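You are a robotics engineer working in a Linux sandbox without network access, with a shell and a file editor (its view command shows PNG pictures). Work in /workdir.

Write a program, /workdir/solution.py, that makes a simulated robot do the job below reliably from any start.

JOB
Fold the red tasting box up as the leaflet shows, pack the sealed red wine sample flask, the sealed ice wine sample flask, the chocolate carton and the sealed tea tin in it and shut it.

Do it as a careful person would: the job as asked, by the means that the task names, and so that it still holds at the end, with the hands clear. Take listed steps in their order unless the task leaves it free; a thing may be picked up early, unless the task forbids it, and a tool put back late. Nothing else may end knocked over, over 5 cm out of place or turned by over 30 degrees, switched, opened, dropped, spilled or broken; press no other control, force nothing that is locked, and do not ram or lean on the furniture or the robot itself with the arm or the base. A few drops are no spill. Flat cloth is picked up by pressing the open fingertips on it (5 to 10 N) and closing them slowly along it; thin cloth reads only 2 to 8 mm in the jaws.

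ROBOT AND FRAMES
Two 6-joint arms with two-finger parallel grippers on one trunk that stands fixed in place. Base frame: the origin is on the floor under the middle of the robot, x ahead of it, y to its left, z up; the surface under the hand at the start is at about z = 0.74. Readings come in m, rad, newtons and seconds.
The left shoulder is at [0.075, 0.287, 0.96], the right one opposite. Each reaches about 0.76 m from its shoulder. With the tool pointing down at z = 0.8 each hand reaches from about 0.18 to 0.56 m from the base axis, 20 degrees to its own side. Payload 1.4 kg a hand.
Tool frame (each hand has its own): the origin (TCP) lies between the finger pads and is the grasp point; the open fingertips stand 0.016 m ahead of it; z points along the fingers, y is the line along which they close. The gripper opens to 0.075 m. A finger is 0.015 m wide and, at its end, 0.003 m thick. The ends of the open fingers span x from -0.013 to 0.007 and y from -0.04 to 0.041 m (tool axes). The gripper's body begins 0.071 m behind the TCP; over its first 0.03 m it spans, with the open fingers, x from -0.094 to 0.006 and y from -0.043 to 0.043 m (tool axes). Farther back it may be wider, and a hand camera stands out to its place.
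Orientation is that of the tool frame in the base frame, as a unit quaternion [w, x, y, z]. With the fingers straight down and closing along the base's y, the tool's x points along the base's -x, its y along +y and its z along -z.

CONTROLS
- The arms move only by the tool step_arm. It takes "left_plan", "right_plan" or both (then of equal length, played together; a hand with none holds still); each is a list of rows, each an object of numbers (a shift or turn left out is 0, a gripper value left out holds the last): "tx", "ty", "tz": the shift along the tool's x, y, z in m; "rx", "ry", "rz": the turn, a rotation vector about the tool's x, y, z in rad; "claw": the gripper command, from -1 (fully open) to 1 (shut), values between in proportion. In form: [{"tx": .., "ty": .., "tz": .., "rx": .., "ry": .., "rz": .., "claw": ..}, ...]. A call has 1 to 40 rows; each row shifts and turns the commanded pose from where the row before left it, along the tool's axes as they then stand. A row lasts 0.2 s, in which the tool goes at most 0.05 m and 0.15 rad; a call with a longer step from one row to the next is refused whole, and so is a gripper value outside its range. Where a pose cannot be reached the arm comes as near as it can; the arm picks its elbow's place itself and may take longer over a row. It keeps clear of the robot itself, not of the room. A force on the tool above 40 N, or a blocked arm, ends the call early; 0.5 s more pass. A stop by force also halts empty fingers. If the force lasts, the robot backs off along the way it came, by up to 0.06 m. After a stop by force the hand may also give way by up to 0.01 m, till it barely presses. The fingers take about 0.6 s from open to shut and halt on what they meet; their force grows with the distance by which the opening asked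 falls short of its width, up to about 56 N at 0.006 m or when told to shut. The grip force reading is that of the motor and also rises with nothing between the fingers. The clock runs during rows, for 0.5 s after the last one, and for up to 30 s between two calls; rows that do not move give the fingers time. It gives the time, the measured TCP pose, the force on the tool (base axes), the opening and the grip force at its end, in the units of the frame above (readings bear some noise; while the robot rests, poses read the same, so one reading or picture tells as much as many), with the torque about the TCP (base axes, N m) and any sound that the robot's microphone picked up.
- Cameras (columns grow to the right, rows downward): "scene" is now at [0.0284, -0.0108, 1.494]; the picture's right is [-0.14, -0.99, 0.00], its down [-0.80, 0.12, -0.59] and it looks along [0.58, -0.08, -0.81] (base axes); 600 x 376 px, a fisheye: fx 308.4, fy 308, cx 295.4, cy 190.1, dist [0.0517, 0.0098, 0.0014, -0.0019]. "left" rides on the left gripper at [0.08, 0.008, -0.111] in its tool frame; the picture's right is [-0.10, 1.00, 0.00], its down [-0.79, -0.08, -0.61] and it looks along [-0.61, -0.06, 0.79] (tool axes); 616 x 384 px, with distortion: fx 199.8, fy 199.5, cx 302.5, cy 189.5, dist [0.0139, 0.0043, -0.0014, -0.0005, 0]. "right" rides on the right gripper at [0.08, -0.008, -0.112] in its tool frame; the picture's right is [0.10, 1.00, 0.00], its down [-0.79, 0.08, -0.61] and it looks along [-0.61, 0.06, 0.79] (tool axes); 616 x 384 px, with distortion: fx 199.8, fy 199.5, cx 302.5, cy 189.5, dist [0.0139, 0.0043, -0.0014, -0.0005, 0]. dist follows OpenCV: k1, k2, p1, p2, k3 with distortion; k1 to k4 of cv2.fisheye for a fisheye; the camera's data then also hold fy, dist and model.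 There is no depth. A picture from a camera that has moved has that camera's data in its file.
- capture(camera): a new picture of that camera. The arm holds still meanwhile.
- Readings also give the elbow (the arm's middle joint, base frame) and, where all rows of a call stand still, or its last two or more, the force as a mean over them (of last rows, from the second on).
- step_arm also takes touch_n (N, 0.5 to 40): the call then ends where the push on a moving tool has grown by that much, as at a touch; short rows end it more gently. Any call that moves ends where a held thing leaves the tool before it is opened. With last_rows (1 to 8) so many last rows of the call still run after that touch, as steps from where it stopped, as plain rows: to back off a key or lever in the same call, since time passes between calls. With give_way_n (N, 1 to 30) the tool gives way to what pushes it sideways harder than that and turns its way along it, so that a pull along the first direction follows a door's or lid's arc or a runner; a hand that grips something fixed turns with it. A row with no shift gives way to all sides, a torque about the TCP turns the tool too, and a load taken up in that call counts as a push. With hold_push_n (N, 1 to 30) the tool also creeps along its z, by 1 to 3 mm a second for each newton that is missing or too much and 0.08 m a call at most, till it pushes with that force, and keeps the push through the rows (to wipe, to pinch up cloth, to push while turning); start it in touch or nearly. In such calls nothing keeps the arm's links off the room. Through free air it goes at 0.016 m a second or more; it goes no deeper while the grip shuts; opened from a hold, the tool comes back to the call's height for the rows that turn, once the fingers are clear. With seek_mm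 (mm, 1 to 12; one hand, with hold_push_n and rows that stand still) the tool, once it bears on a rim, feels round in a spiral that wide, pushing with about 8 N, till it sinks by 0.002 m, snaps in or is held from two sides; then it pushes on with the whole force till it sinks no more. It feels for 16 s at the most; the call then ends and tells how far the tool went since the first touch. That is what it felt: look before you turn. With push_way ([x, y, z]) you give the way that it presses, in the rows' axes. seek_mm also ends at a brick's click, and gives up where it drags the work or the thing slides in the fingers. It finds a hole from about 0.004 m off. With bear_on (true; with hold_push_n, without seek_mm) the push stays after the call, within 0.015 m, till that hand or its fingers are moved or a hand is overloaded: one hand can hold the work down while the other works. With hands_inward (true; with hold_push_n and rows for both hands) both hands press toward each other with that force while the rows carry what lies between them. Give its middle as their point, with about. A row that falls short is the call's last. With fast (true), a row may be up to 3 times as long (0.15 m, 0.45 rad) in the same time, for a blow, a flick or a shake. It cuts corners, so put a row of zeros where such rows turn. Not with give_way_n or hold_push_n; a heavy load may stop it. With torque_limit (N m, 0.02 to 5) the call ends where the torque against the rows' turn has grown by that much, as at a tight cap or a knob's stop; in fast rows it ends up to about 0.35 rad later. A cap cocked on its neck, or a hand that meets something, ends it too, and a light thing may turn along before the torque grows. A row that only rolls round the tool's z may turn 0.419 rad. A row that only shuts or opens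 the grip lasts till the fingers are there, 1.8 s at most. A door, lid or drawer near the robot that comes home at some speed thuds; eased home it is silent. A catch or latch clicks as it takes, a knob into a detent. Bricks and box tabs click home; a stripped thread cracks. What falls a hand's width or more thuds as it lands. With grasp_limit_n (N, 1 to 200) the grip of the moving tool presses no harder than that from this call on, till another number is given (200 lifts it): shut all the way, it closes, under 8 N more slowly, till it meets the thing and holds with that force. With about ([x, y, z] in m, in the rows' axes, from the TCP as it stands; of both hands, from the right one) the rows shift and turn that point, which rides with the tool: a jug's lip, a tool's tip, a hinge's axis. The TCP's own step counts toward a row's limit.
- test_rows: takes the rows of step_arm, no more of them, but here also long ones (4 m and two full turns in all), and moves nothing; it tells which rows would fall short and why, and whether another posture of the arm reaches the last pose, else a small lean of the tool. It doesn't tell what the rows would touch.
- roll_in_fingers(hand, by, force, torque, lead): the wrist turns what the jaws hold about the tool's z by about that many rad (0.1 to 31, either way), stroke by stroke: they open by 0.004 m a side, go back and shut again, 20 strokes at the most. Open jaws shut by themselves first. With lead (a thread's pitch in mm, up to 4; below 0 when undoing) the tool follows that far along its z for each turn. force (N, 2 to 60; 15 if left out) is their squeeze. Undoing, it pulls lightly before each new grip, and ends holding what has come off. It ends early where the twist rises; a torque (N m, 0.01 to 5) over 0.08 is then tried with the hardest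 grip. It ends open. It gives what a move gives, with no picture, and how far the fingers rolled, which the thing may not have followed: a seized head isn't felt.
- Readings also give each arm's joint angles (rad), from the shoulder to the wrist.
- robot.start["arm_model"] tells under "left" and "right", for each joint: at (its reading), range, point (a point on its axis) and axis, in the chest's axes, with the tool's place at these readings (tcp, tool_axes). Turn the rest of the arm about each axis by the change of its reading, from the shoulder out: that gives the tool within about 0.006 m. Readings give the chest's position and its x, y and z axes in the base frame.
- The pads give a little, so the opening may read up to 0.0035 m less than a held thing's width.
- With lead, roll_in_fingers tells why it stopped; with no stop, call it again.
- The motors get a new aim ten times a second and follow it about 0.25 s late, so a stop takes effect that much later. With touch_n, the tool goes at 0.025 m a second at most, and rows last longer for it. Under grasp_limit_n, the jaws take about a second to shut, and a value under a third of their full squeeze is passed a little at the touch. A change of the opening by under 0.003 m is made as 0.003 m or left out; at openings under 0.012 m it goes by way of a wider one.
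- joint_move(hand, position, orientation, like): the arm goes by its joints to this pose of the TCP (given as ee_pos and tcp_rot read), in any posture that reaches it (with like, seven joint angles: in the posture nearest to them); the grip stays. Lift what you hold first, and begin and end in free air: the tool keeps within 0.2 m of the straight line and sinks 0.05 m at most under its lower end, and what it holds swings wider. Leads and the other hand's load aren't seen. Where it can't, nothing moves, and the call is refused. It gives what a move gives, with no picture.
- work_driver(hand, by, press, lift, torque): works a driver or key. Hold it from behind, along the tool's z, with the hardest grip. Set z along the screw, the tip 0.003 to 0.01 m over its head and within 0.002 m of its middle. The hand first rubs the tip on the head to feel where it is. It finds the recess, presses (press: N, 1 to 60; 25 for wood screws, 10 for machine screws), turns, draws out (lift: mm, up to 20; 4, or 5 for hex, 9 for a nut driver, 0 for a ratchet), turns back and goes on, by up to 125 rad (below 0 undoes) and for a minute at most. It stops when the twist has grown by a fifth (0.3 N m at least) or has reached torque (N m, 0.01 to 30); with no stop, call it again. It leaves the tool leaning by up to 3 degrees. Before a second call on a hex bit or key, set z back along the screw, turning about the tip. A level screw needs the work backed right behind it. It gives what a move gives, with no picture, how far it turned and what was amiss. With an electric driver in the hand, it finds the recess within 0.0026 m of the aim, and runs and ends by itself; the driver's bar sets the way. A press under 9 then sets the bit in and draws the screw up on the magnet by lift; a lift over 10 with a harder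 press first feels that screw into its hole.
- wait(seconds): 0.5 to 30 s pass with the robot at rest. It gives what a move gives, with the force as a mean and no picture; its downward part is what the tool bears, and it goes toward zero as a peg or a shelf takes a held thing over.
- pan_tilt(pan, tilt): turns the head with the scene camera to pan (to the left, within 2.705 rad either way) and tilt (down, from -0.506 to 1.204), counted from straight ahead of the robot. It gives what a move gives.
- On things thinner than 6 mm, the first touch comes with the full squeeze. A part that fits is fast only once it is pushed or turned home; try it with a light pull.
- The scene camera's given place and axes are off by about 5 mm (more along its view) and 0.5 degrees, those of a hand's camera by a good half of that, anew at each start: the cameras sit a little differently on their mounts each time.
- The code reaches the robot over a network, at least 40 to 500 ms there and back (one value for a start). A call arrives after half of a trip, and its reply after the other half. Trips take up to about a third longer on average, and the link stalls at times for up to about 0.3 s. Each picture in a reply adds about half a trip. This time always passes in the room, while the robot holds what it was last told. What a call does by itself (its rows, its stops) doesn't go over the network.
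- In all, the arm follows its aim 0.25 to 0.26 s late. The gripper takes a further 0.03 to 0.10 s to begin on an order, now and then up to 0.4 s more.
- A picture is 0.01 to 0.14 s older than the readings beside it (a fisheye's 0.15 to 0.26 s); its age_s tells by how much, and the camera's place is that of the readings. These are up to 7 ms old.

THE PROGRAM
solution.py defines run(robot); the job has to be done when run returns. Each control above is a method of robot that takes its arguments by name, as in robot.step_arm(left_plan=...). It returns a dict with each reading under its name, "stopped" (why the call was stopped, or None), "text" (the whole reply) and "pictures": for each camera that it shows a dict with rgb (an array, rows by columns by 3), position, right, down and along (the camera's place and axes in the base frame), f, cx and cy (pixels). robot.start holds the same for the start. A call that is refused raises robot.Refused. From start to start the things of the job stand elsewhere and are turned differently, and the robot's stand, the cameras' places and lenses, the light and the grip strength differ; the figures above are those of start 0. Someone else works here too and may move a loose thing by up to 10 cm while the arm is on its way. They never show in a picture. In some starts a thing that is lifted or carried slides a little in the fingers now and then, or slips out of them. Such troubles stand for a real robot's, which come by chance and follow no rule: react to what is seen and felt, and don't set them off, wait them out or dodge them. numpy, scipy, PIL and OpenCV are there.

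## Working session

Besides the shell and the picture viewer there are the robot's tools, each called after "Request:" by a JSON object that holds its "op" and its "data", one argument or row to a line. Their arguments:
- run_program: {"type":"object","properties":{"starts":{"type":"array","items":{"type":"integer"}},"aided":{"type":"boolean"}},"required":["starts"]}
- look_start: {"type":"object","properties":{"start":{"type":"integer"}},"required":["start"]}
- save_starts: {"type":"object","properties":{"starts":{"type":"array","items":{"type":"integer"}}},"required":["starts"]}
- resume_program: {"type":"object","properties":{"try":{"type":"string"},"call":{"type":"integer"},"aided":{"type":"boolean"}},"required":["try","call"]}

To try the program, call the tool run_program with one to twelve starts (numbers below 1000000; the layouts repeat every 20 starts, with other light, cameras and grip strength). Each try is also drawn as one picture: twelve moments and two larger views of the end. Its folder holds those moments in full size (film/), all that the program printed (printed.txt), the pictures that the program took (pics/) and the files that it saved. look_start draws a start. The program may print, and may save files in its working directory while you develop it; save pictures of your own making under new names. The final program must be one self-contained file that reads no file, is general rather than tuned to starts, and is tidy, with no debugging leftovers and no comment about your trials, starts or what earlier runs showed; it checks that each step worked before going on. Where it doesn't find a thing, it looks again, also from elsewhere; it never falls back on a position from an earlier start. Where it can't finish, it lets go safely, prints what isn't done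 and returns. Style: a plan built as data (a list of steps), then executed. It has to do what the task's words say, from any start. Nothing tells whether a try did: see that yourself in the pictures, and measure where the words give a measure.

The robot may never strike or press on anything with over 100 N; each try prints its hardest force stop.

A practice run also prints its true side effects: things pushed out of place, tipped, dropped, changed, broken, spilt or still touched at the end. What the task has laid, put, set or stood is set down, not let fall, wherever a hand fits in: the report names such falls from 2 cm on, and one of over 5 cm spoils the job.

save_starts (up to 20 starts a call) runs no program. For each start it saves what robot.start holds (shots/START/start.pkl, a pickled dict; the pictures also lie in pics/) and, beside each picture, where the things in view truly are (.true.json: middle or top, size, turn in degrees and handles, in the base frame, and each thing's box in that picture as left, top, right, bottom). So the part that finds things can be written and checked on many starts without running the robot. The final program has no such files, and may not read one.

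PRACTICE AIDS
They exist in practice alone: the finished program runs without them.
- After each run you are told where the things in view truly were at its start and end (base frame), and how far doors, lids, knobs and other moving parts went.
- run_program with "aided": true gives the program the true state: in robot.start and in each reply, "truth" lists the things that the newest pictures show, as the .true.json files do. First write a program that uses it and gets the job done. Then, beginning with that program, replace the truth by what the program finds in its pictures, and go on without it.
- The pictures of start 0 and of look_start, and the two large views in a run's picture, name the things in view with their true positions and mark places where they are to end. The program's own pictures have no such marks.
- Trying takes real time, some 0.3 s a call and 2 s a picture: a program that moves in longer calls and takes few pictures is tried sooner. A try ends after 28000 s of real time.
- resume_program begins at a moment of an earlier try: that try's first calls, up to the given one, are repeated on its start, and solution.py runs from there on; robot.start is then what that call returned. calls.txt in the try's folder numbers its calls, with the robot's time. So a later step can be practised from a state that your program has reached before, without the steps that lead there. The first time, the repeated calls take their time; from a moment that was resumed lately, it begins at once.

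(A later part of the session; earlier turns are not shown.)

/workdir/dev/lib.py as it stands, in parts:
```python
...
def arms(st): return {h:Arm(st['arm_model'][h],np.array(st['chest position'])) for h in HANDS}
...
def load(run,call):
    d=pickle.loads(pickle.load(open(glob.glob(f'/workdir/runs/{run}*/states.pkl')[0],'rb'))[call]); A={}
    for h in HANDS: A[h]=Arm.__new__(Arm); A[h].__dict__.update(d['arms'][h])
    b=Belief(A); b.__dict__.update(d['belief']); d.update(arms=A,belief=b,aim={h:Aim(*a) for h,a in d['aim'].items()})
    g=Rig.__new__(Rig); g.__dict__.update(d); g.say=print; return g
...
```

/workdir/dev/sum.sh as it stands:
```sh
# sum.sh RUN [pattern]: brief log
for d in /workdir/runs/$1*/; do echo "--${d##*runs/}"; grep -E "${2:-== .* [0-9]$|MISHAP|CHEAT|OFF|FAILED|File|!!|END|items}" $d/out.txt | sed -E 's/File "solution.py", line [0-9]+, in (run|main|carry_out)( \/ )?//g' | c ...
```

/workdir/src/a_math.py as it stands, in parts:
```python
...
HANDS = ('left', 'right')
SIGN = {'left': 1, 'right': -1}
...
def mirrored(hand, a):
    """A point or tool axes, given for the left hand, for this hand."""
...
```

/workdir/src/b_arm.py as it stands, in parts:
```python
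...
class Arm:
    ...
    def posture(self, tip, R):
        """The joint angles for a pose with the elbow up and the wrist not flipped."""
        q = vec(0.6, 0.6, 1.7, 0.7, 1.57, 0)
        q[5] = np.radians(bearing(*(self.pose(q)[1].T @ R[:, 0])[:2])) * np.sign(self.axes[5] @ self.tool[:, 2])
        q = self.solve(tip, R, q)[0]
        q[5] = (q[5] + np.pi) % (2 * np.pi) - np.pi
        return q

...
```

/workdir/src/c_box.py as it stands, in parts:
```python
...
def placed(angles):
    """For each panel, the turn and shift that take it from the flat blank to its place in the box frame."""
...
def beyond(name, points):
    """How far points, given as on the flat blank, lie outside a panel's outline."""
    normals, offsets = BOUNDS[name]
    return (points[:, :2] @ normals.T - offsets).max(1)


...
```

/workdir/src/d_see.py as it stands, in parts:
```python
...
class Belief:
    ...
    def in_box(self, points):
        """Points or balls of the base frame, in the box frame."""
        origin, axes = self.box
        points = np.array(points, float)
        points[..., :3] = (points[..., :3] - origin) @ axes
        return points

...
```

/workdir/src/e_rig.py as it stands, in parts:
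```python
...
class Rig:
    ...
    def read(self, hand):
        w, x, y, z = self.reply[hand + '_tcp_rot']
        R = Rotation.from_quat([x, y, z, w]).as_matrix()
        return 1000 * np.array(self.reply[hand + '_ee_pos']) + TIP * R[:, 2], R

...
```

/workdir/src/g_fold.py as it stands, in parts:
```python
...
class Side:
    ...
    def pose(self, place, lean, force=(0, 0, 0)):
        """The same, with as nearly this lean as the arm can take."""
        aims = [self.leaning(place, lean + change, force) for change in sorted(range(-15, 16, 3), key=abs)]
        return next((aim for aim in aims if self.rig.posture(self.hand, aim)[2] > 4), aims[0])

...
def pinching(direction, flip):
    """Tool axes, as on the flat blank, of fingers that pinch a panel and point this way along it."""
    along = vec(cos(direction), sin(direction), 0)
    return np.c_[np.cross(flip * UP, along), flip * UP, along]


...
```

Request:
{"op": "run_program", "data": {
  "starts": [5,14,15,0,8],
  "aided": true
}}

```text
start 5: the program ran to its end; ended at 809 s after 412 calls; force stops 0; side effects: none; picture: runs/041_start5/film.png
truly, at the start (base frame, m): red tasting box middle [0.437, 0.126, 0.741], turned -83.0 degrees; sealed red wine sample flask middle [0.378, 0.318, 0.75], turned -91.0 degrees; red tasting box inside top [0.438, 0.126, 0.742], turned -83.0 degrees; sealed ice wine sample flask middle [0.594, 0.33, 0.75], turned -123.0 degrees; chocolate carton middle [0.279, -0.176, 0.75], turned -161.0 degrees; sealed tea tin middle [0.574, -0.07, 0.751], turned -41.0 degrees; red tasting box left front ear middle [0.33, 0.245, 0.741], turned to -0.0 degrees (shut 90.0, open 0.0); red tasting box right front ear middle [0.362, -0.016, 0.741],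 turned to -0.0 degrees (shut 90.0, open 0.0); red tasting box left side middle [0.421, 0.257, 0.741], turned to 0.0 degrees (shut 90.0, open 0.0); red tasting box wall top middle [0.319, 0.111, 0.741], turned to -0.0 degrees (shut 90.0, open 0.0); red tasting box front wall middle [0.347, 0.115, 0.741], turned to -0.0 degrees (shut 90.0, open 0.0); red tasting box inner wall middle [0.291, 0.108, 0.741], turned to -0.0 degrees (shut 90.0, open 0.0); red tasting box right side middle [0.453, -0.005, 0.741], turned to 0.0 degrees (shut 90.0, open 0.0); red tasting box left back ear middle [0.51, 0.268, 0.741], turned to 0.0 degrees (shut 90.0, open 0.0); red tasting box back wall middle [0.527, 0.137, 0.741], turned to -0.0 degrees (shut 90.0, open 0.0); red tasting box right back ear middle [0.542, 0.006, 0.741], turned to 0.0 degrees (shut 90.0, open 0.0)
truly, at the end (base frame, m): red tasting box middle [0.345, -0.002, 0.741], turned -90.0 degrees; sealed red wine sample flask middle [0.348, 0.065, 0.752], turned -91.0 degrees; red tasting box inside top [0.347, -0.002, 0.742], turned -90.0 degrees; sealed ice wine sample flask middle [0.341, 0.014, 0.752], turned -89.0 degrees; chocolate carton middle [0.324, -0.051, 0.752], turned -1.0 degrees; sealed tea tin middle [0.374, -0.05, 0.753], turned -42.0 degrees; red tasting box right side middle [0.345, -0.108, 0.767], turned to 89.3 degrees (shut 90.0, open 0.0); red tasting box left side middle [0.346, 0.105, 0.767], turned to 89.3 degrees (shut 90.0, open 0.0); red tasting box left lid wing middle [0.462, 0.102, 0.842], turned to 83.9 degrees (shut 90.0, open 0.0); red tasting box right lid wing middle [0.461, -0.108, 0.842], turned to 80.9 degrees (shut 90.0, open 0.0); red tasting box left front ear middle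 [0.283, 0.076, 0.767], turned to 89.6 degrees (shut 90.0, open 0.0); red tasting box left back ear middle [0.41, 0.077, 0.767], turned to 86.5 degrees (shut 90.0, open 0.0); red tasting box right back ear middle [0.409, -0.081, 0.767], turned to 86.5 degrees (shut 90.0, open 0.0)
truly, parts that move: red tasting box left front ear turns from 90 (shut) to 0 (open) degrees: -0 at the start, -2.9 to 146.3 on the way, 89.6 at the end; red tasting box right front ear turns from 90 (shut) to 0 (open) degrees: -0 at the start, -6.1 to 146.4 on the way, 89.6 at the end; red tasting box left side turns from 90 (shut) to 0 (open) degrees: 0 at the start, 0 to 138.9 on the way, 89.3 at the end; red tasting box wall top turns from 90 (shut) to 0 (open) degrees: -0 at the start, -0 to 99.5 on the way, 92.3 at the end; red tasting box front wall turns from 90 (shut) to 0 (open) degrees: -0 at the start, -0 to 89.8 on the way, 89.5 at the end; red tasting box inner wall turns from 90 (shut) to 0 (open) degrees: -0 at the start, -0 to 102.2 on the way, 86.9 at the end; red tasting box right side turns from 90 (shut) to 0 (open) degrees: 0 at the start, 0 to 140.6 on the way, 89.3 at the end; red tasting box left back ear turns from 90 (shut) to 0 (open) degrees: 0 at the start, -2.8 to 146 on the way, 86.5 at the end

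start 14: the program ran to its end; ended at 433 s after 237 calls; force stops 0; side effects: none; picture: runs/041_start14/film.png
truly, at the start (base frame, m): red tasting box middle [0.43, 0.129, 0.741], turned -115.0 degrees; sealed red wine sample flask middle [0.359, 0.327, 0.751], turned 158.0 degrees; red tasting box inside top [0.431, 0.129, 0.742], turned -115.0 degrees; sealed ice wine sample flask middle [0.491, 0.336, 0.75], turned -90.0 degrees; chocolate carton middle [0.321, -0.166, 0.75], turned 57.0 degrees; sealed tea tin middle [0.443, -0.15, 0.751], turned -154.0 degrees; red tasting box inner wall middle [0.297, 0.192, 0.741], turned to 0.0 degrees (shut 90.0, open 0.0); red tasting box wall top middle [0.322, 0.18, 0.741], turned to 0.0 degrees (shut 90.0, open 0.0); red tasting box front wall middle [0.348, 0.168, 0.741], turned to -0.0 degrees (shut 90.0, open 0.0); red tasting box right side middle [0.373, 0.01, 0.741], turned to -0.0 degrees (shut 90.0, open 0.0); red tasting box left front ear middle [0.404, 0.287, 0.741], turned to 0.0 degrees (shut 90.0, open 0.0); red tasting box right back ear middle [0.454, -0.029, 0.741], turned to 0.0 degrees (shut 90.0, open 0.0); red tasting box right front ear middle [0.291, 0.049, 0.741], turned to -0.0 degrees (shut 90.0, open 0.0); red tasting box left side middle [0.487, 0.248, 0.741], turned to 0.0 degrees (shut 90.0, open 0.0); red tasting box right lid wing middle [0.541, -0.059, 0.741], turned to 0.0 degrees (shut 90.0, open 0.0); red tasting box back wall middle [0.512, 0.09, 0.741], turned to 0.0 degrees (shut 90.0, open 0.0)
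truly, at the end (base frame, m): red tasting box middle [0.369, 0.011, 0.765], turned -89.0 degrees; sealed red wine sample flask middle [0.358, 0.327, 0.75], turned 157.0 degrees; red tasting box inside top [0.37, 0.011, 0.766], turned -89.0 degrees; sealed ice wine sample flask middle [0.491, 0.336, 0.75], turned -90.0 degrees; chocolate carton middle [0.312, -0.257, 0.75], turned 56.0 degrees; sealed tea tin middle [0.457, -0.237, 0.751], turned -153.0 degrees; red tasting box left side middle [0.377, 0.117, 0.789], turned to 91.5 degrees (shut 90.0, open 0.0); red tasting box right side middle [0.38, -0.094, 0.789], turned to 91.5 degrees (shut 90.0, open 0.0); red tasting box left back ear middle [0.436, 0.09, 0.765], turned to 88.3 degrees (shut 90.0, open 0.0); red tasting box right back ear middle [0.437, -0.065, 0.765], turned to 88.3 degrees (shut 90.0, open 0.0); red tasting box left lid wing middle [0.544, 0.136, 0.741], turned to 0.1 degrees (shut 90.0, open 0.0); red tasting box wall top middle [0.33, 0.011, 0.837], turned to 90.4 degrees (shut 90.0, open 0.0); red tasting box front wall middle [0.318, 0.011, 0.814], turned to 89.5 degrees (shut 90.0, open 0.0)
truly, parts that move: red tasting box inner wall turns from 90 (shut) to 0 (open) degrees: 0 at the start, 0 to 106.2 on the way, 88.9 at the end; red tasting box wall top turns from 90 (shut) to 0 (open) degrees: 0 at the start, 0 to 100.8 on the way, 90.4 at the end; red tasting box front wall turns from 90 (shut) to 0 (open) degrees: -0 at the start, -0 to 90.2 on the way, 89.5 at the end; red tasting box right side turns from 90 (shut) to 0 (open) degrees: -0 at the start, -0 to 139.6 on the way, 91.5 at the end; red tasting box left front ear turns from 90 (shut) to 0 (open) degrees: 0 at the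 start, -4.8 to 146.4 on the way, 89.6 at the end; red tasting box right back ear turns from 90 (shut) to 0 (open) degrees: 0 at the start, -4.1 to 149.4 on the way, 88.3 at the end; red tasting box right front ear turns from 90 (shut) to 0 (open) degrees: -0 at the start, -4.1 to 148.1 on the way, 89.6 at the end; red tasting box left side turns from 90 (shut) to 0 (open) degrees: 0 at the start, 0 to 140 on the way, 91.5 at the end

start 15: the program ran to its end; ended at 793 s after 399 calls; force stops 0; side effects: none; picture: runs/041_start15/film.png
truly, at the start (base frame, m): red tasting box middle [0.419, 0.036, 0.741], turned -60.0 degrees; sealed red wine sample flask middle [0.332, 0.222, 0.75], turned -106.0 degrees; red tasting box inside top [0.42, 0.037, 0.742], turned -60.0 degrees; sealed ice wine sample flask middle [0.575, 0.229, 0.752], turned 56.0 degrees; chocolate carton middle [0.321, -0.226, 0.75], turned -74.0 degrees; sealed tea tin middle [0.532, -0.276, 0.751], turned 152.0 degrees; red tasting box inner wall middle [0.291, -0.037, 0.741], turned to -0.0 degrees (shut 90.0, open 0.0); red tasting box right front ear middle [0.405, -0.124, 0.741], turned to -0.0 degrees (shut 90.0, open 0.0); red tasting box wall top middle [0.316, -0.023, 0.741], turned to -0.0 degrees (shut 90.0, open 0.0); red tasting box front wall middle [0.34, -0.009, 0.741], turned to -0.0 degrees (shut 90.0, open 0.0); red tasting box right side middle [0.485, -0.079, 0.741], turned to -0.0 degrees (shut 90.0, open 0.0); red tasting box left front ear middle [0.274, 0.105, 0.741], turned to 0.0 degrees (shut 90.0, open 0.0); red tasting box right back ear middle [0.563, -0.033, 0.741], turned to 0.0 degrees (shut 90.0, open 0.0); red tasting box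 left side middle [0.353, 0.151, 0.741], turned to 0.0 degrees (shut 90.0, open 0.0); red tasting box back wall middle [0.498, 0.081, 0.741], turned to -0.0 degrees (shut 90.0, open 0.0); red tasting box left back ear middle [0.431, 0.195, 0.741], turned to 0.0 degrees (shut 90.0, open 0.0)
truly, at the end (base frame, m): red tasting box middle [0.342, -0.001, 0.741], turned -90.0 degrees; sealed red wine sample flask middle [0.344, 0.067, 0.752], turned -88.0 degrees; red tasting box inside top [0.343, -0.001, 0.742], turned -90.0 degrees; sealed ice wine sample flask middle [0.345, 0.017, 0.752], turned 89.0 degrees; chocolate carton middle [0.319, -0.048, 0.752], turned 0.0 degrees; sealed tea tin middle [0.373, -0.046, 0.753], turned 152.0 degrees; red tasting box left side middle [0.343, 0.106, 0.767], turned to 89.5 degrees (shut 90.0, open 0.0); red tasting box right side middle [0.342, -0.107, 0.767], turned to 89.5 degrees (shut 90.0, open 0.0); red tasting box left lid wing middle [0.462, 0.104, 0.841], turned to 82.2 degrees (shut 90.0, open 0.0); red tasting box right lid wing middle [0.461, -0.106, 0.841], turned to 84.0 degrees (shut 90.0, open 0.0); red tasting box left front ear middle [0.28, 0.077, 0.767], turned to 89.6 degrees (shut 90.0, open 0.0); red tasting box left back ear middle [0.406, 0.077, 0.767], turned to 88.0 degrees (shut 90.0, open 0.0); red tasting box right back ear middle [0.406, -0.079, 0.767], turned to 86.7 degrees (shut 90.0, open 0.0)
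truly, parts that move: red tasting box inner wall turns from 90 (shut) to 0 (open) degrees: -0 at the start, -0 to 103.1 on the way, 84.6 at the end; red tasting box right front ear turns from 90 (shut) to 0 (open) degrees: -0 at the start, -4.5 to 149 on the way, 89.6 at the end; red tasting box wall top turns from 90 (shut) to 0 (open) degrees: -0 at the start, -0 to 99.9 on the way, 94.6 at the end; red tasting box front wall turns from 90 (shut) to 0 (open) degrees: -0 at the start, -0.1 to 89.7 on the way, 89.5 at the end; red tasting box right side turns from 90 (shut) to 0 (open) degrees: -0 at the start, -0 to 139.8 on the way, 89.5 at the end; red tasting box left front ear turns from 90 (shut) to 0 (open) degrees: 0 at the start, -4.6 to 147.5 on the way, 89.6 at the end; red tasting box right back ear turns from 90 (shut) to 0 (open) degrees: 0 at the start, -4.5 to 146.7 on the way, 86.7 at the end; red tasting box left side turns from 90 (shut) to 0 (open) degrees: 0 at the start, 0 to 139.9 on the way, 89.5 at the end

start 0: the program ran to its end; ended at 212 s after 125 calls; force stops 0; side effects: none; picture: runs/041_start0/film.png
truly, at the start (base frame, m): red tasting box middle [0.298, -0.033, 0.741], turned -76.0 degrees; sealed red wine sample flask middle [0.347, 0.212, 0.75], turned -92.0 degrees; red tasting box inside top [0.299, -0.033, 0.742], turned -76.0 degrees; sealed ice wine sample flask middle [0.459, 0.225, 0.75], turned -176.0 degrees; chocolate carton middle [0.3, -0.279, 0.75], turned -158.0 degrees; sealed tea tin middle [0.535, -0.22, 0.751], turned 14.0 degrees; red tasting box right front ear middle [0.24, -0.183, 0.741], turned to -0.0 degrees (shut 90.0, open 0.0); red tasting box right side middle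 [0.329, -0.162, 0.741], turned to 0.0 degrees (shut 90.0, open 0.0); red tasting box left side middle [0.267, 0.095, 0.741], turned to 0.0 degrees (shut 90.0, open 0.0); red tasting box left front ear middle [0.178, 0.073, 0.741], turned to -0.0 degrees (shut 90.0, open 0.0); red tasting box right back ear middle [0.416, -0.14, 0.741], turned to 0.0 degrees (shut 90.0, open 0.0); red tasting box front wall middle [0.209, -0.055, 0.741], turned to -0.0 degrees (shut 90.0, open 0.0); red tasting box left back ear middle [0.354, 0.116, 0.741], turned to 0.0 degrees (shut 90.0, open 0.0); red tasting box wall top middle [0.182, -0.061, 0.741], turned to -0.0 degrees (shut 90.0, open 0.0); red tasting box inner wall middle [0.155, -0.068, 0.741], turned to -0.0 degrees (shut 90.0, open 0.0); red tasting box back wall middle [0.386, -0.012, 0.741], turned to -0.0 degrees (shut 90.0, open 0.0)
truly, at the end (base frame, m): red tasting box middle [0.351, -0.065, 0.741], turned -90.0 degrees; sealed red wine sample flask middle [0.347, 0.212, 0.75], turned -92.0 degrees; red tasting box inside top [0.352, -0.065, 0.742], turned -90.0 degrees; sealed ice wine sample flask middle [0.459, 0.225, 0.75], turned -176.0 degrees; chocolate carton middle [0.306, -0.33, 0.75], turned -159.0 degrees; sealed tea tin middle [0.525, -0.283, 0.751], turned 44.0 degrees; red tasting box right front ear middle [0.26, -0.176, 0.766], turned to -0.8 degrees (shut 90.0, open 0.0); red tasting box right side middle [0.352, -0.175, 0.767], turned to 81.9 degrees (shut 90.0, open 0.0); red tasting box right back ear middle [0.442, -0.175, 0.766], turned to -0.8 degrees (shut 90.0, open 0.0); red tasting box right lid wing middle [0.533, -0.186, 0.741], turned to 0.0 degrees (shut 90.0, open 0.0);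 red tasting box left front ear middle [0.259, 0.066, 0.741], turned to 0.0 degrees (shut 90.0, open 0.0); red tasting box left side middle [0.351, 0.067, 0.741], turned to 0.1 degrees (shut 90.0, open 0.0); red tasting box front wall middle [0.261, -0.066, 0.741], turned to 0.0 degrees (shut 90.0, open 0.0); red tasting box wall top middle [0.232, -0.066, 0.741], turned to -0.0 degrees (shut 90.0, open 0.0); red tasting box inner wall middle [0.204, -0.066, 0.741], turned to -0.0 degrees (shut 90.0, open 0.0); red tasting box left back ear middle [0.441, 0.067, 0.741], turned to 0.4 degrees (shut 90.0, open 0.0)
truly, parts that move: red tasting box right front ear turns from 90 (shut) to 0 (open) degrees: -0 at the start, -5.7 to -0 on the way, -0.8 at the end; red tasting box right side turns from 90 (shut) to 0 (open) degrees: 0 at the start, 0 to 140.5 on the way, 81.9 at the end; red tasting box left side turns from 90 (shut) to 0 (open) degrees: 0 at the start, 0 to 0.1 on the way, 0.1 at the end; red tasting box left front ear turns from 90 (shut) to 0 (open) degrees: -0 at the start, -0 to -0 on the way, 0 at the end; red tasting box right back ear turns from 90 (shut) to 0 (open) degrees: 0 at the start, -5.7 to 0 on the way, -0.8 at the end; red tasting box front wall turns from 90 (shut) to 0 (open) degrees: -0 at the start, -0 to -0 on the way, 0 at the end; red tasting box left back ear turns from 90 (shut) to 0 (open) degrees: 0 at the start, 0 to 0.4 on the way, 0.4 at the end; red tasting box wall top turns from 90 (shut) to 0 (open) degrees: -0 at the start, -0 to -0 on the way, -0 at the end

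start 8: the program ran to its end; ended at 659 s after 349 calls; force stops 0; side effects: none; picture: runs/041_start8/film.png
truly, at the start (base frame, m): red tasting box middle [0.406, 0.012, 0.741], turned -95.0 degrees; sealed red wine sample flask middle [0.348, 0.291, 0.75], turned -89.0 degrees; red tasting box inside top [0.408, 0.012, 0.742], turned -95.0 degrees; sealed ice wine sample flask middle [0.5, 0.269, 0.75], turned -99.0 degrees; chocolate carton middle [0.305, -0.2, 0.75], turned 175.0 degrees; sealed tea tin middle [0.508, -0.208, 0.751], turned 47.0 degrees; red tasting box left front ear middle [0.327, 0.152, 0.741], turned to -0.0 degrees (shut 90.0, open 0.0); red tasting box right front ear middle [0.303, -0.11, 0.741], turned to -0.0 degrees (shut 90.0, open 0.0); red tasting box wall top middle [0.288, 0.023, 0.741], turned to -0.0 degrees (shut 90.0, open 0.0); red tasting box front wall middle [0.316, 0.021, 0.741], turned to -0.0 degrees (shut 90.0, open 0.0); red tasting box left side middle [0.419, 0.144, 0.741], turned to 0.0 degrees (shut 90.0, open 0.0); red tasting box inner wall middle [0.26, 0.026, 0.741], turned to -0.0 degrees (shut 90.0, open 0.0); red tasting box right side middle [0.394, -0.119, 0.741], turned to 0.0 degrees (shut 90.0, open 0.0); red tasting box left back ear middle [0.508, 0.135, 0.741], turned to 0.0 degrees (shut 90.0, open 0.0); red tasting box back wall middle [0.497, 0.004, 0.741], turned to -0.0 degrees (shut 90.0, open 0.0); red tasting box right back ear middle [0.484, -0.127, 0.741], turned to 0.0 degrees (shut 90.0, open 0.0)
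truly, at the end (base frame, m): red tasting box right side middle [0.35, -0.112, 0.767], turned to 89.4 degrees (shut 90.0, open 0.0); red tasting box left side middle [0.351, 0.1, 0.767], turned to 89.4 degrees (shut 90.0, open 0.0); red tasting box left lid wing middle [0.352, 0.097, 0.77], turned to 88.0 degrees (shut 90.0, open 0.0); red tasting box left front ear middle [0.288, 0.071, 0.767], turned to 89.6 degrees (shut 90.0, open 0.0)
truly, parts that move: red tasting box left front ear turns from 90 (shut) to 0 (open) degrees: -0 at the start, -2.5 to 148.1 on the way, 89.6 at the end; red tasting box right front ear turns from 90 (shut) to 0 (open) degrees: -0 at the start, -3.7 to 146.8 on the way, 89.6 at the end; red tasting box wall top turns from 90 (shut) to 0 (open) degrees: -0 at the start, -0 to 99.8 on the way, 93 at the end; red tasting box front wall turns from 90 (shut) to 0 (open) degrees: -0 at the start, -0 to 89.6 on the way, 89.5 at the end; red tasting box left side turns from 90 (shut) to 0 (open) degrees: 0 at the start, 0 to 138.6 on the way, 89.4 at the end; red tasting box inner wall turns from 90 (shut) to 0 (open) degrees: -0 at the start, -0 to 101.5 on the way, 86.2 at the end; red tasting box right side turns from 90 (shut) to 0 (open) degrees: 0 at the start, 0 to 139.4 on the way, 89.4 at the end; red tasting box left back ear turns from 90 (shut) to 0 (open) degrees: 0 at the start, -2.4 to 146.8 on the way, 89.6 at the end
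```

```bash
cd /workdir; sh dev/sum.sh 041
```

```text
--041_start0/
#97 !! [('right hand out of reach, approached as far as the arm can', "row 6 (row 6: the arm would meet the robot's body; short by 0.004 m and 0.017 rad)")]
#97 MISHAP a move was cut short (out of reach)
== #102 fold the left side up 1
#104 !! [('right hand out of reach, approached as far as the arm can', "row 7 (row 7: the arm would meet the robot's body; short by 0.014 m and 0.052 rad)")]
#104 MISHAP a move was cut short (out of reach)
== #109 fold the left side up 2
#112 !! [('right hand out of reach, approached as far as the arm can', "row 6 (row 6: the arm would meet the robot's body; short by 0.005 m and 0.017 rad)")]
#112 MISHAP a move was cut short (out of reach)
== #117 fold the left side up 3
#120 !! [('right hand out of reach, approached as far as the arm can', "row 7 (row 7: the arm would meet the robot's body; short by 0.014 m and 0.052 rad)")]
#120 MISHAP a move was cut short (out of reach)
#125  <run_path>.Failed: 4 tries did not do it
--041_start14/
== #130 fold the left front ear in 1
== #164 fold the right front ear in 1
#194 !! [('stopped in row 5 (left hand)', 'the held thing left the tool; the commanded pose is now the measured one')]
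#208 !! [('heard', 'click, click')]
#217 !! [('left hand out of reach, approached as far as the arm can', 'row 13 (row 13: the arm would meet the other arm; short by 0.002 m and 0.052 rad)')]
#217 MISHAP a move was cut short (out of reach)
#222 MISHAP the box does not look as it should
#227 MISHAP the box does not look as it should
#232 MISHAP the box does not look as it should
#237 MISHAP the box does not look as it should
#237  <run_path>.Failed: the box does not look as it should
--041_start15/
#54 look right FAILED
== #140 fold the left front ear in 1
== #173 fold the right front ear in 1
#216 !! [('heard', 'click, click')]
items red 2,64,11,1 ice 173,218,9,179 cho -31,-290,9,15 tea 176,-283,10,241
items red 2,67,11,2 ice 2,17,11,180 cho -31,-290,9,15 tea 176,-283,10,241
items red 3,68,11,1 ice 3,18,11,179 cho -22,-47,11,90 tea 178,-282,10,241
items red 3,68,11,1 ice 3,18,11,179 cho -22,-47,11,90 tea 31,-45,12,242
#355 MISHAP the lid is stuck
== #360 shut the lid 1
#362 look left FAILED
#363 look right FAILED
#368 look left FAILED
#384 MISHAP the box does not look as it should
#389 MISHAP the box does not look as it should
#394 MISHAP the box does not look as it should
#399 MISHAP the box does not look as it should
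#399  <run_path>.Failed: the box does not look as it should
--041_start5/
== #132 fold the left front ear in 1
== #167 fold the right front ear in 1
#209 !! [('heard', 'click, click')]
items red 0,64,11,1 ice 244,322,9,-33 cho -49,-268,9,-71 tea 165,-239,10,49
items red 1,67,11,-1 ice -6,16,11,1 cho -49,-268,9,-71 tea 165,-239,10,49
items red 2,67,11,-1 ice -4,16,11,1 cho -21,-50,11,89 tea 167,-239,10,49
items red 2,67,11,-1 ice -4,16,11,1 cho -21,-50,11,89 tea 29,-47,12,49
#353 MISHAP the lid is stuck
== #358 shut the lid 1
#360 look left FAILED
#361 look right FAILED
#366 look right FAILED
#367 look left FAILED
#367 MISHAP the lid is stuck
== #372 shut the lid 2
#374 look left FAILED
#375 look right FAILED
#379 look right FAILED
#380 look left FAILED
#380 MISHAP the lid is stuck
== #385 shut the lid 3
#407 MISHAP the box does not look as it should
#412 MISHAP the box does not look as it should
#412  <run_path>.Failed: the box does not look as it should
--041_start8/
== #114 fold the left front ear in 1
== #147 fold the right front ear in 1
#190 !! [('heard', 'click, click')]
items red -1,65,11,1 ice 144,263,9,-8 cho -46,-266,9,266 tea 161,-214,10,138
items red -1,65,11,1 ice 0,14,11,1 cho -46,-266,9,266 tea 161,-214,10,138
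items red 0,66,11,1 ice 2,15,11,0 cho -20,-51,11,270 tea 163,-213,10,138
items red 0,66,11,1 ice 2,15,11,0 cho -21,-51,11,270 tea 27,-46,12,77
#349 [END] t=659 est BW=91 FW=89 IW=90 L=89 LBE=87 LFE=90 LS=90 LW=83 RBE=89 RFE=90 RS=92 RW=86 T=90 WT=89 B349,-6,0 | true LFE=90 LS=89 LW=88 RS=89 RW=88
```

View /workdir/runs/041_start8/film.png

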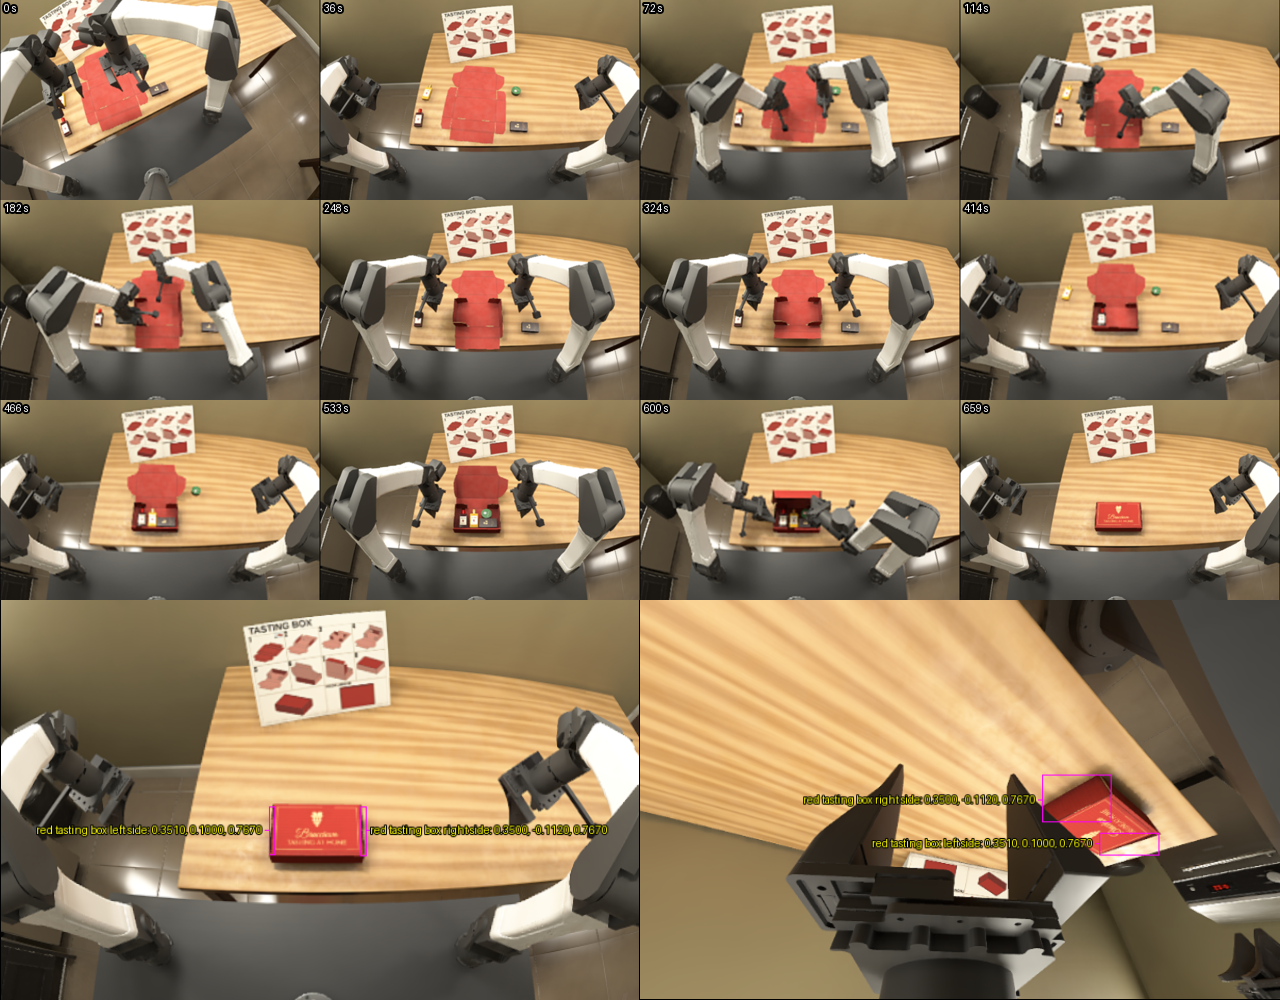

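```bash
cd /workdir; for s in 5 15 8; do echo "--$s"; awk '/fold the left wing in/{p=1} p' runs/041_start$s/out.txt | grep -E "\[|wing|tuck|far|shut_lid|advance|MISHAP|FAILED" | sed -E 's/(LBE|LFE|RBE|RFE|IW|WT|FW)=[0-9]+ ?//g' | head -24 | cut -c1-190; done
```

```text
--5
== #303 fold the left wing in 
left wing 116 (45, 42) 144 30
#316 [left wing] t=610 est BW=38 L=19 LS=90 LW=83 RS=92 B343,2,-1 | true LS=92 LW=84 RS=90 B345,-1,741,-1,0
== #316 fold the right wing in 
right wing 130 (45, 42) 144 20
#328 [right wing] t=646 est BW=38 L=20 LS=90 LW=83 RS=91 RW=83 B343,2,-1 | true LS=91 LW=84 RS=90 RW=84 B346,-1,741,-1,0
== #328 fold the tuck in 
tuck 130 (45, 15) 110 30
far 66
#343 [tuck] t=693 est BW=37 L=22 LS=90 LW=83 RS=91 RW=82 T=61 B343,2,0 | true LS=90 LW=84 RS=90 RW=81 B345,0,741,0,0
#349 shut_lid l 157,18,106 e 0,-2,3 F 1,0,1 w75 | BW=38 L=20 LS=89 LW=84 RS=89 RW=81 T=61 B345,-2,741,0,0
#351 advance l -27,16,116 e 21,-4,8 F 3,0,2 w75 | BW=90 L=37 LS=89 LW=84 RW=81 T=58 B345,-2,741,0,0
#353 [advance] t=717 est BW=91 L=36 LS=90 LW=83 RS=91 RW=82 T=59 B341,0,0 | true BW=90 L=37 LS=89 LW=84 RW=81 T=58 B345,-2,741,0,0
#353 MISHAP the lid is stuck
#360 look left FAILED
#361 look right FAILED
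#363 shut_lid l -10,22,120 e 1,2,-1 F 0,-1,1 w75 | BW=42 L=20 LS=89 LW=84 RS=89 T=58 B345,-2,741,0,0
#365 advance l -48,21,105 e -1,1,-3 F 1,-1,0 w75 | BW=42 LS=89 LW=84 RS=89 RW=81 B345,-2,741,0,0
#366 look right FAILED
#367 look left FAILED
#367 [advance] t=737 est BW=90 L=54 LS=90 LW=83 RS=91 RW=82 T=59 B343,0,0 | true BW=42 LS=89 LW=84 RS=89 RW=81 B345,-2,741,0,0
#367 MISHAP the lid is stuck
#374 look left FAILED
#375 look right FAILED
--15
== #305 fold the left wing in 
left wing 116 (45, 42) 142 40
#318 [left wing] t=618 est BW=35 L=16 LS=90 LW=82 RS=92 B343,-1,-1 | true BW=36 LS=91 LW=83 RS=91 B342,-1,741,-1,0
== #318 fold the right wing in 
right wing 130 (45, 42) 148 30
#331 [right wing] t=655 est BW=36 L=16 LS=90 LW=82 RS=92 RW=85 B343,-1,-1 | true BW=36 LS=90 LW=83 RS=91 RW=86 B342,-1,741,0,0
== #331 fold the tuck in 
tuck 130 (45, 15) 110 35
far 66
#345 [tuck] t=702 est BW=35 L=20 LS=90 LW=81 RS=92 RW=84 T=63 B343,-1,-1 | true LS=90 LW=83 RS=91 RW=84 B342,-1,741,0,0
#351 shut_lid l 163,18,103 e -1,-2,6 F 2,-1,2 w75 | BW=36 L=19 LS=90 LW=83 RS=90 RW=84 T=63 B342,-1,741,0,0
#353 advance l -25,18,117 e 22,-2,9 F 3,0,3 w75 | BW=90 L=36 LS=90 LW=82 RW=84 T=54 B342,-1,741,0,0
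#355 [advance] t=725 est BW=91 L=36 LS=90 LW=81 RS=92 RW=84 T=58 B341,-2,-1 | true BW=90 L=37 LS=90 LW=82 RW=84 T=54 B342,-1,741,0,0
#355 MISHAP the lid is stuck
#362 look left FAILED
#363 look right FAILED
#365 shut_lid l -12,22,122 e -1,2,0 F -2,0,1 w75 | BW=42 L=18 LS=90 LW=82 RS=90 B342,-1,741,0,0
#366 advance l -49,22,105 e -1,2,-3 F -2,3,0 w75 | BW=42 LS=90 LW=82 RS=90 RW=84 B342,-1,741,0,0
#368 look left FAILED
#368 [advance] t=745 est BW=99 L=81 LS=90 LW=81 RS=92 RW=84 T=58 B341,0,0 | true BW=42 LS=90 LW=82 RS=90 RW=84 B342,-1,741,0,0
#369 shut_lid l -47,22,99 e 0,2,-3 F 2,-1,0 w75 | BW=42 LS=90 LW=82 RS=90 RW=84 B342,-1,741,0,0
#372 advance l -28,21,97 e -1,1,0 F 0,2,-1 w30 | BW=42 L=18 LS=90 LW=82 RS=90 B342,-1,741,0,0
#374 [advance] t=752 est BW=100 L=80 LS=90 LW=81 RS=92 RW=84 T=114 B341,-1,0 | true BW=42 L=18 LS=90 RS=90 B342,-1,741,0,0
#375 advance l -36,19,74 e 1,-1,3 F 0,0,0 w33 | BW=42 LS=90 RS=90 RW=84 B342,-1,741,0,0
--8
== #283 fold the left wing in 
left wing 116 (45, 42) 144 35
#296 [left wing] t=533 est BW=39 L=18 LS=90 LW=83 RS=92 B341,1,0 | true BW=39 LS=91 LW=84 RS=90 B344,1,741,0,0
== #296 fold the right wing in 
right wing 130 (45, 42) 150 20
#309 [right wing] t=568 est BW=39 L=18 LS=90 LW=83 RS=92 RW=86 B341,1,0 | true LS=91 LW=84 RS=90 RW=87 B344,1,741,0,0
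== #309 fold the tuck in 
tuck 140 (45, 15) 110 30
far 66
#324 [tuck] t=613 est BW=39 L=17 LS=90 LW=83 RS=92 RW=86 T=66 B341,2,-1 | true LS=91 LW=84 RS=90 RW=87 B343,2,741,-1,0
#330 shut_lid l 158,19,106 e 0,-1,3 F 0,1,0 w75 | BW=39 L=19 LS=89 LW=84 RS=89 RW=87 T=65 B344,3,741,-1,0
#332 advance l -42,22,107 e 6,2,-2 F 3,0,0 w75 | BW=90 L=52 LS=89 LW=87 RW=87 T=64 B343,3,741,-1,0
#334 [advance] t=635 est BW=92 L=51 LS=90 LW=83 RS=92 RW=86 T=64 B340,2,-1 | true BW=90 L=52 LS=89 LW=87 RW=87 T=64 B343,3,741,-1,0
#335 shut_lid l -43,21,100 e 4,1,-2 F 2,-1,1 w75 | BW=90 L=54 LS=89 LW=87 RW=87 T=64 B343,3,741,-1,0
#337 advance l -37,19,93 e -10,-1,-4 F -1,0,1 w29 | BW=86 L=71 LS=89 LW=88 RW=88 T=92 B343,-2,741,0,0
#339 [advance] t=640 est BW=89 L=68 LS=90 LW=83 RS=92 RW=86 T=99 B341,-3,0 | true BW=86 L=71 LS=89 LW=88 RW=88 T=92 B343,-2,741,0,0
#340 advance l -37,19,76 e 0,-1,4 F 1,-1,1 w33 | BW=86 L=77 LS=89 LW=88 RW=88 T=95 B351,-6,741,0,0
#342 [advance] t=643 est BW=90 L=74 LS=90 LW=83 RS=92 RW=86 T=105 B348,-6,0 | true BW=86 L=77 LS=89 LW=88 RW=88 T=95 B351,-6,741,0,0
#343 advance l -68,22,56 e -3,2,0 F 0,0,0 w75 | BW=90 L=92 LS=89 LW=88 T=88 B351,-6,741,0,0
#345 [advance] t=647 est BW=92 L=89 LS=90 LW=83 RS=92 RW=86 T=90 B348,-6,0 | true BW=90 L=92 LS=89 LW=88 T=88 B351,-6,741,0,0
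#347 shut_lid l -71,23,92 e -6,3,-4 F 0,0,-1 w75 | L=93 LS=89 LW=88 RS=89 RW=88 T=87 B351,-6,741,0,0
#349 [shut] t=659 est BW=91 L=89 LS=90 LW=83 RS=92 RW=86 T=90 B349,-6,0 | true LS=89 LW=88 RS=89 RW=88
#349 [END] t=659 est BW=91 L=89 LS=90 LW=83 RS=92 RW=86 T=90 B349,-6,0 | true LS=89 LW=88 RS=89 RW=88
```

```bash
cd /workdir; cat dev/lib.py; grep -h "BW=" runs/028*/out.txt runs/029*/out.txt | tail -8 | cut -c1-200
```

```text
import glob,pickle,sys,json,time,copy
for _f in sorted(glob.glob('/workdir/src/*.py')): exec(compile(open(_f).read(),_f,'exec'))
np.set_printoptions(suppress=True,linewidth=200,precision=2)
def start(n): return pickle.load(open(f'/workdir/shots/{n}/start.pkl','rb'))
def truth(n):
    T={}
    for f in glob.glob(f'/workdir/shots/{n}/pics/*.true.json'):
        j=json.load(open(f))
        for t in (j if isinstance(j,list) else j.get('things',j)): T[t['name']]=t
    return T
def arms(st): return {h:Arm(st['arm_model'][h],np.array(st['chest position'])) for h in HANDS}
def mkshot(cam,pic,read): return Shot(cam,pic,{h:np.array(read[h+'_joint angles'])[JOINTS] for h in HANDS},{h:1000*read[h+'_gripper_width'] for h in HANDS})
def total(r): return tuple(np.sum(list(r.values()),0).tolist())
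def draw(b,shot,z=2,text=''):
    im=cv2.resize(np.ascontiguousarray(shot.picture['rgb'][...,::-1]),None,fx=z,fy=z,interpolation=cv2.INTER_CUBIC); v=b.view(shot)[0]; pl=placed(b.angles)
    T,S=(np.array(c)[RIM_PANEL] for c in zip(*pl.values())); P=np.einsum('nij,nj->ni',T,RIM)+S
    ok=(first_hit(pl,v.eye,P)>1-2/np.linalg.norm(P-v.eye,axis=1))&v.shows(P,b.in_box(shot.balls(b)))
    for p in v.project(P[ok]): cv2.circle(im,tuple(int(round(a*16)) for a in (p+.5)*z-.5),10,(0,255,0),-1,cv2.LINE_AA,4)
    if shot.camera!='scene': im=np.ascontiguousarray(im[::-1,::-1])
    cv2.putText(im,text,(4,16),0,0.5,(255,255,0),1); return im
def sheet(ims,cols,scale=1,name='/workdir/view/a.jpg'):
    H=max(i.shape[0] for i in ims); W=max(i.shape[1] for i in ims); ims=[np.pad(i,((0,H-i.shape[0]),(0,W-i.shape[1]),(0,0))) for i in ims]
    ims+=[ims[0]*0]*(-len(ims)%cols); S=np.vstack([np.hstack(ims[i:i+cols]) for i in range(0,len(ims),cols)])
    cv2.imwrite(name,cv2.resize(S,None,fx=scale,fy=scale,interpolation=cv2.INTER_AREA),[1,90])
NAMES={'red wine flask':'sealed red wine sample flask','ice wine flask':'sealed ice wine sample flask','chocolate carton':'chocolate carton','tea tin':'sealed tea tin'}
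def ortho(b,sh,c,yaw,z,half=(70,45),res=0.5):
    v=b.view(sh)[0]; g=np.mgrid[half[0]:-half[0]:-res,half[1]:-half[1]:-res,0:1].transpose(1,2,3,0)[:,:,0]
    P=g@turn(UP,yaw).T+vec(c[0],c[1],TABLE+z); return np.ascontiguousarray(sample(sh.rgb,v.project(b.in_box(P)))[...,::-1].astype(np.uint8))
def itemdata():
    for d in sorted(glob.glob('/workdir/runs/023_*')):
        n=int(d[-3:]); L=pickle.load(open(d+'/log.pkl','rb')); k=max(i for i,l in enumerate(L) if 'x1' in l)
        b=Belief(arms(start(n%20))); b.x=L[k]['x1'].copy(); b.x[54:60]=0; b.P=L[k+1]['P']
        hov={nm:Shot(*L[k+1+i]['shot']) for nm,i in zip(NAMES,(0,6,1,7)) if k+1+i<len(L)}
        b.table,b.leaflet=survey_table(b,Shot(*L[0]['shot']))
        yield n,b,Shot(*L[0]['shot']),hov,truth(n%20),L[k+1:]
def load(run,call):
    d=pickle.loads(pickle.load(open(glob.glob(f'/workdir/runs/{run}*/states.pkl')[0],'rb'))[call]); A={}
    for h in HANDS: A[h]=Arm.__new__(Arm); A[h].__dict__.update(d['arms'][h])
    b=Belief(A); b.__dict__.update(d['belief']); d.update(arms=A,belief=b,aim={h:Aim(*a) for h,a in d['aim'].items()})
    g=Rig.__new__(Rig); g.__dict__.update(d); g.say=print; return g
def logs(run): return pickle.load(open(glob.glob(f'/workdir/runs/{run}*/log.pkl')[0],'rb'))
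#309 press_tabs l -60,21,52 e 2,1,-1 F 0,-1,28 w0 | BW=88 FW=90 IW=84 L=95 LBE=90 LS=90 LW=88 RW=88 T=83 WT=96 B324,40,741,0,0
#310 press_tabs l -64,21,79 e -2,1,-6 F 2,0,-2 w0 | BW=88 FW=90 IW=84 L=95 LBE=90 LS=90 LW=88 RW=88 T=83 WT=96 B324,40,741,0,0
#313 main l -48,11,49 e -1,1,-4 F 0,-1,2 w0 | BW=88 FW=90 IW=84 L=95 LBE=90 LS=90 LW=88 RW=88 T=83 WT=96 B324,40,741,0,0
#314 main l -47,12,48 e 0,2,-5 F 0,0,6 w0 | BW=88 FW=90 IW=84 L=95 LS=90 LW=88 RS=90 RW=88 T=83 WT=96 B324,40,741,0,0
#315 main l -48,12,47 e -1,2,-6 F 1,-1,16 w0 | BW=88 FW=90 IW=84 L=95 LS=90 LW=88 RS=90 RW=88 T=83 WT=96 B324,40,741,0,0
#316 main l -48,13,46 e -1,3,-7 F 0,-1,26 w0 | BW=88 FW=90 IW=84 L=95 LS=90 LW=88 RS=90 RW=88 T=83 WT=96 B324,40,741,0,0
#317 main l -49,14,81 e -2,4,-4 F -2,2,-1 w0 | BW=88 FW=90 IW=84 L=95 LBE=90 LS=90 LW=88 RW=88 T=83 WT=96 B324,40,741,0,0
#318 [] t=592 est BW=89 FW=90 IW=90 L=91 LBE=82 LFE=90 LS=90 LW=83 RBE=87 RFE=90 RS=91 RW=81 T=90 WT=90 B323,39,0 | true BW=88 FW=90 IW=84 L=95 LBE=90 LS=90 LW=88 RW=88 T=83 WT=96 B324,40,741,0,0
```

```bash
cd /workdir; cat > dev/t6.py <<'EOF'
exec(open('/workdir/dev/lib.py').read())
for run,call in (('041_start5',303),('041_start15',305),('041_start8',283)):
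  g=load(run,call)
  for hand in HANDS:
    s=SIGN[hand]; flap=hand+' wing'
    def grip(way,back,lid,angle,spot=(196,126)):
        R,shift=placed({'back wall':back,'lid':lid,flap:angle})[flap]
        return g.pose(R@mirrored(hand,(*spot,0))+shift,R@pinching(-s*way,-s),0)
    o=[]
    for x in (340,365):
      g.belief.x[60]=x
      for bent in ((45,42),(50,48),(55,55)):
        m,w=max((next((a for a in range(166,80,-2) if g.posture(hand,grip(way,*bent,a))[2]>0),0),way) for way in (100,108,116,124,130,140))
        o.append(f'{x}/{sum(bent)}:{m}@{w}')
    print(run,hand,*o)
g.belief.x[60]=340
for way in (100,116,130,140):
  for spot in ((196,126),(196,132)):
    print(way,spot,[ (a,round(min(np.hypot(np.maximum(beyond(n,f),0),f[:,2])[k]-B[k,3] for n in ('lid','tuck') for R,sh in [placed({'back wall':45,'lid':42})[n]] for B in [g.belief.in_box(g.posture(hand,grip(way,45,42,a,spot))[1])] for f in [(B[:,:3]-sh)@R] for k in range(len(B))))) for a in (145,150,155,160)], g.posture(hand,grip(way,45,42,150,spot))[0])
print(g.arms['right'].limits.T)
EOF
python3 dev/t6.py
```

```text
041_start5 left 340/87:158@140 340/98:154@140 340/110:146@140 365/87:154@140 365/98:156@140 365/110:148@140
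041_start5 right 340/87:150@140 340/98:158@140 340/110:150@140 365/87:148@140 365/98:160@140 365/110:152@140
041_start15 left 340/87:154@140 340/98:152@140 340/110:144@140 365/87:152@140 365/98:154@140 365/110:148@140
041_start15 right 340/87:152@140 340/98:156@140 340/110:148@140 365/87:150@140 365/98:158@140 365/110:150@140
041_start8 left 340/87:154@140 340/98:156@140 340/110:148@140 365/87:152@140 365/98:158@140 365/110:152@140
041_start8 right 340/87:154@140 340/98:152@140 340/110:144@140 365/87:152@140 365/98:154@140 365/110:148@140
100 (196, 126) [(145, 11), (150, 8), (155, 8), (160, 3)] [0.9  1.65 0.   2.54 2.7  2.61]
100 (196, 132) [(145, 15), (150, 11), (155, 12), (160, 8)] [0.91 1.59 0.13 2.48 2.69 2.63]
116 (196, 126) [(145, 5), (150, -2), (155, -9), (160, -8)] [0.84 1.08 0.89 1.74 2.55 2.17]
116 (196, 132) [(145, 8), (150, 0), (155, -7), (160, -8)] [0.85 1.09 0.86 1.77 2.54 2.19]
130 (196, 126) [(145, -3), (150, -7), (155, -14), (160, -13)] [0.77 0.9  1.06 1.48 2.36 1.93]
130 (196, 132) [(145, 0), (150, -4), (155, -11), (160, -13)] [0.78 0.91 1.04 1.5  2.36 1.95]
140 (196, 126) [(145, -11), (150, -12), (155, -12), (160, -13)] [0.7  0.82 1.14 1.36 2.21 1.81]
140 (196, 132) [(145, -8), (150, -11), (155, -12), (160, -13)] [0.72 0.83 1.12 1.38 2.21 1.82]
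[[-2.58 -1.54  0.03 -1.54  0.03 -2.06]
 [ 3.02  2.06  3.05  1.54  3.11  2.06]]
```

```bash
cd /workdir; awk '/fold the left side up/{p=1} p' runs/041_start0/out.txt | head -14 | cut -c1-170; awk '/fold the back wall up/{p=1} p' runs/041_start14/out.txt | head -8 | cut -c1-200; grep -h "^tip" runs/041*/out.txt runs/039*/out.txt; grep -n "test_rows" -r old dev/*.py | head -3
```

```text
== #94 fold the left side up 
side [  0. 106.   0.] [ 0. -2.  0.] 25
hold [  5. -20.   2.] [-0.77  0.5  -0.4 ] [ 0.54  0.17 -0.83] 36
#97 !! [('right hand out of reach, approached as far as the arm can', "row 6 (row 6: the arm would meet the robot's body; short by 0.004 m and 0.017 rad)")]
#97 MISHAP a move was cut short (out of reach)
#98 let_go l -5,169,78 e -4,1,-7 F 0,0,0 w14 r 5,-19,81 e 0,0,-4 F -1,-1,0 w15 | RS=82 B350,-65,741,0,0
#100 pinned l -4,170,79 e -3,1,-6 F 1,0,-1 w14 r 3,-21,80 e -1,-2,-5 F -1,-1,-1 w15 | RS=82 B350,-65,741,0,0
== #102 fold the left side up 1
side [  0. 106.   0.] [ 0. -2.  0.] 25
hold [  5. -20.   2.] [-0.77  0.5  -0.4 ] [ 0.54  0.17 -0.83] 36
#104 !! [('right hand out of reach, approached as far as the arm can', "row 7 (row 7: the arm would meet the robot's body; short by 0.014 m and 0.052 rad)")]
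#104 MISHAP a move was cut short (out of reach)
#105 let_go l -5,172,79 e -4,2,-6 F 0,0,0 w14 r 8,-18,92 e 5,4,7 F 0,-1,-3 w14 | RS=82 B350,-65,741,0,0
#107 pinned l -5,172,79 e -4,2,-6 F 0,1,0 w14 r 4,-22,84 e 0,0,-1 F -2,-2,1 w14 | RS=82 B350,-65,741,0,0
== #210 fold the back wall up 
tip (85, -46, 250) 6 -28
#214 both l 26,106,33 e 1,0,1 F 0,0,1 w24 r 25,-106,33 e 0,0,1 F -1,0,1 w24 | FW=90 IW=89 LBE=85 LFE=90 LS=89 RBE=87 RFE=90 RS=89 WT=90 B380,10,741,1,0
#215 both l -92,103,53 e 3,0,11 F 4,0,4 w3 r -93,-105,54 e 3,-2,12 F 3,1,4 w2 | BW=61 IW=89 LBE=89 LFE=90 LS=92 RBE=89 RFE=90 RS=92 B256,8,798,1,61
[8.1, 7.5]
#217 !! [('left hand out of reach, approached as far as the arm can', 'row 13 (row 13: the arm would meet the other arm; short by 0.002 m and 0.052 rad)')]
#217 both l -2,106,39 e -2,3,0 F 1,2,0 w3 r 0,-104,38 e -1,-1,-1 F 1,-1,2 w2 | BW=25 FW=90 IW=89 LBE=88 LFE=90 LS=92 RBE=88 RFE=90 RS=92 WT=90 B363,11,749,1,7
#217 MISHAP a move was cut short (out of reach)
tip (72, 15, 400) 6 13
tip (85, -46, 250) 6 -28
tip (72, 15, 400) 6 10
tip (85, -52, 240) 6 -32
tip (72, 15, 400) 6 13
tip (85, -52, 240) 6 -33
tip (72, 15, 400) 6 11
tip (85, -52, 240) 6 -34
tip (72, 15, 400) 6 13
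tip (85, -52, 240) 6 -27
tip (72, 15, 400) 6 11
tip (85, -52, 240) 6 -28
```

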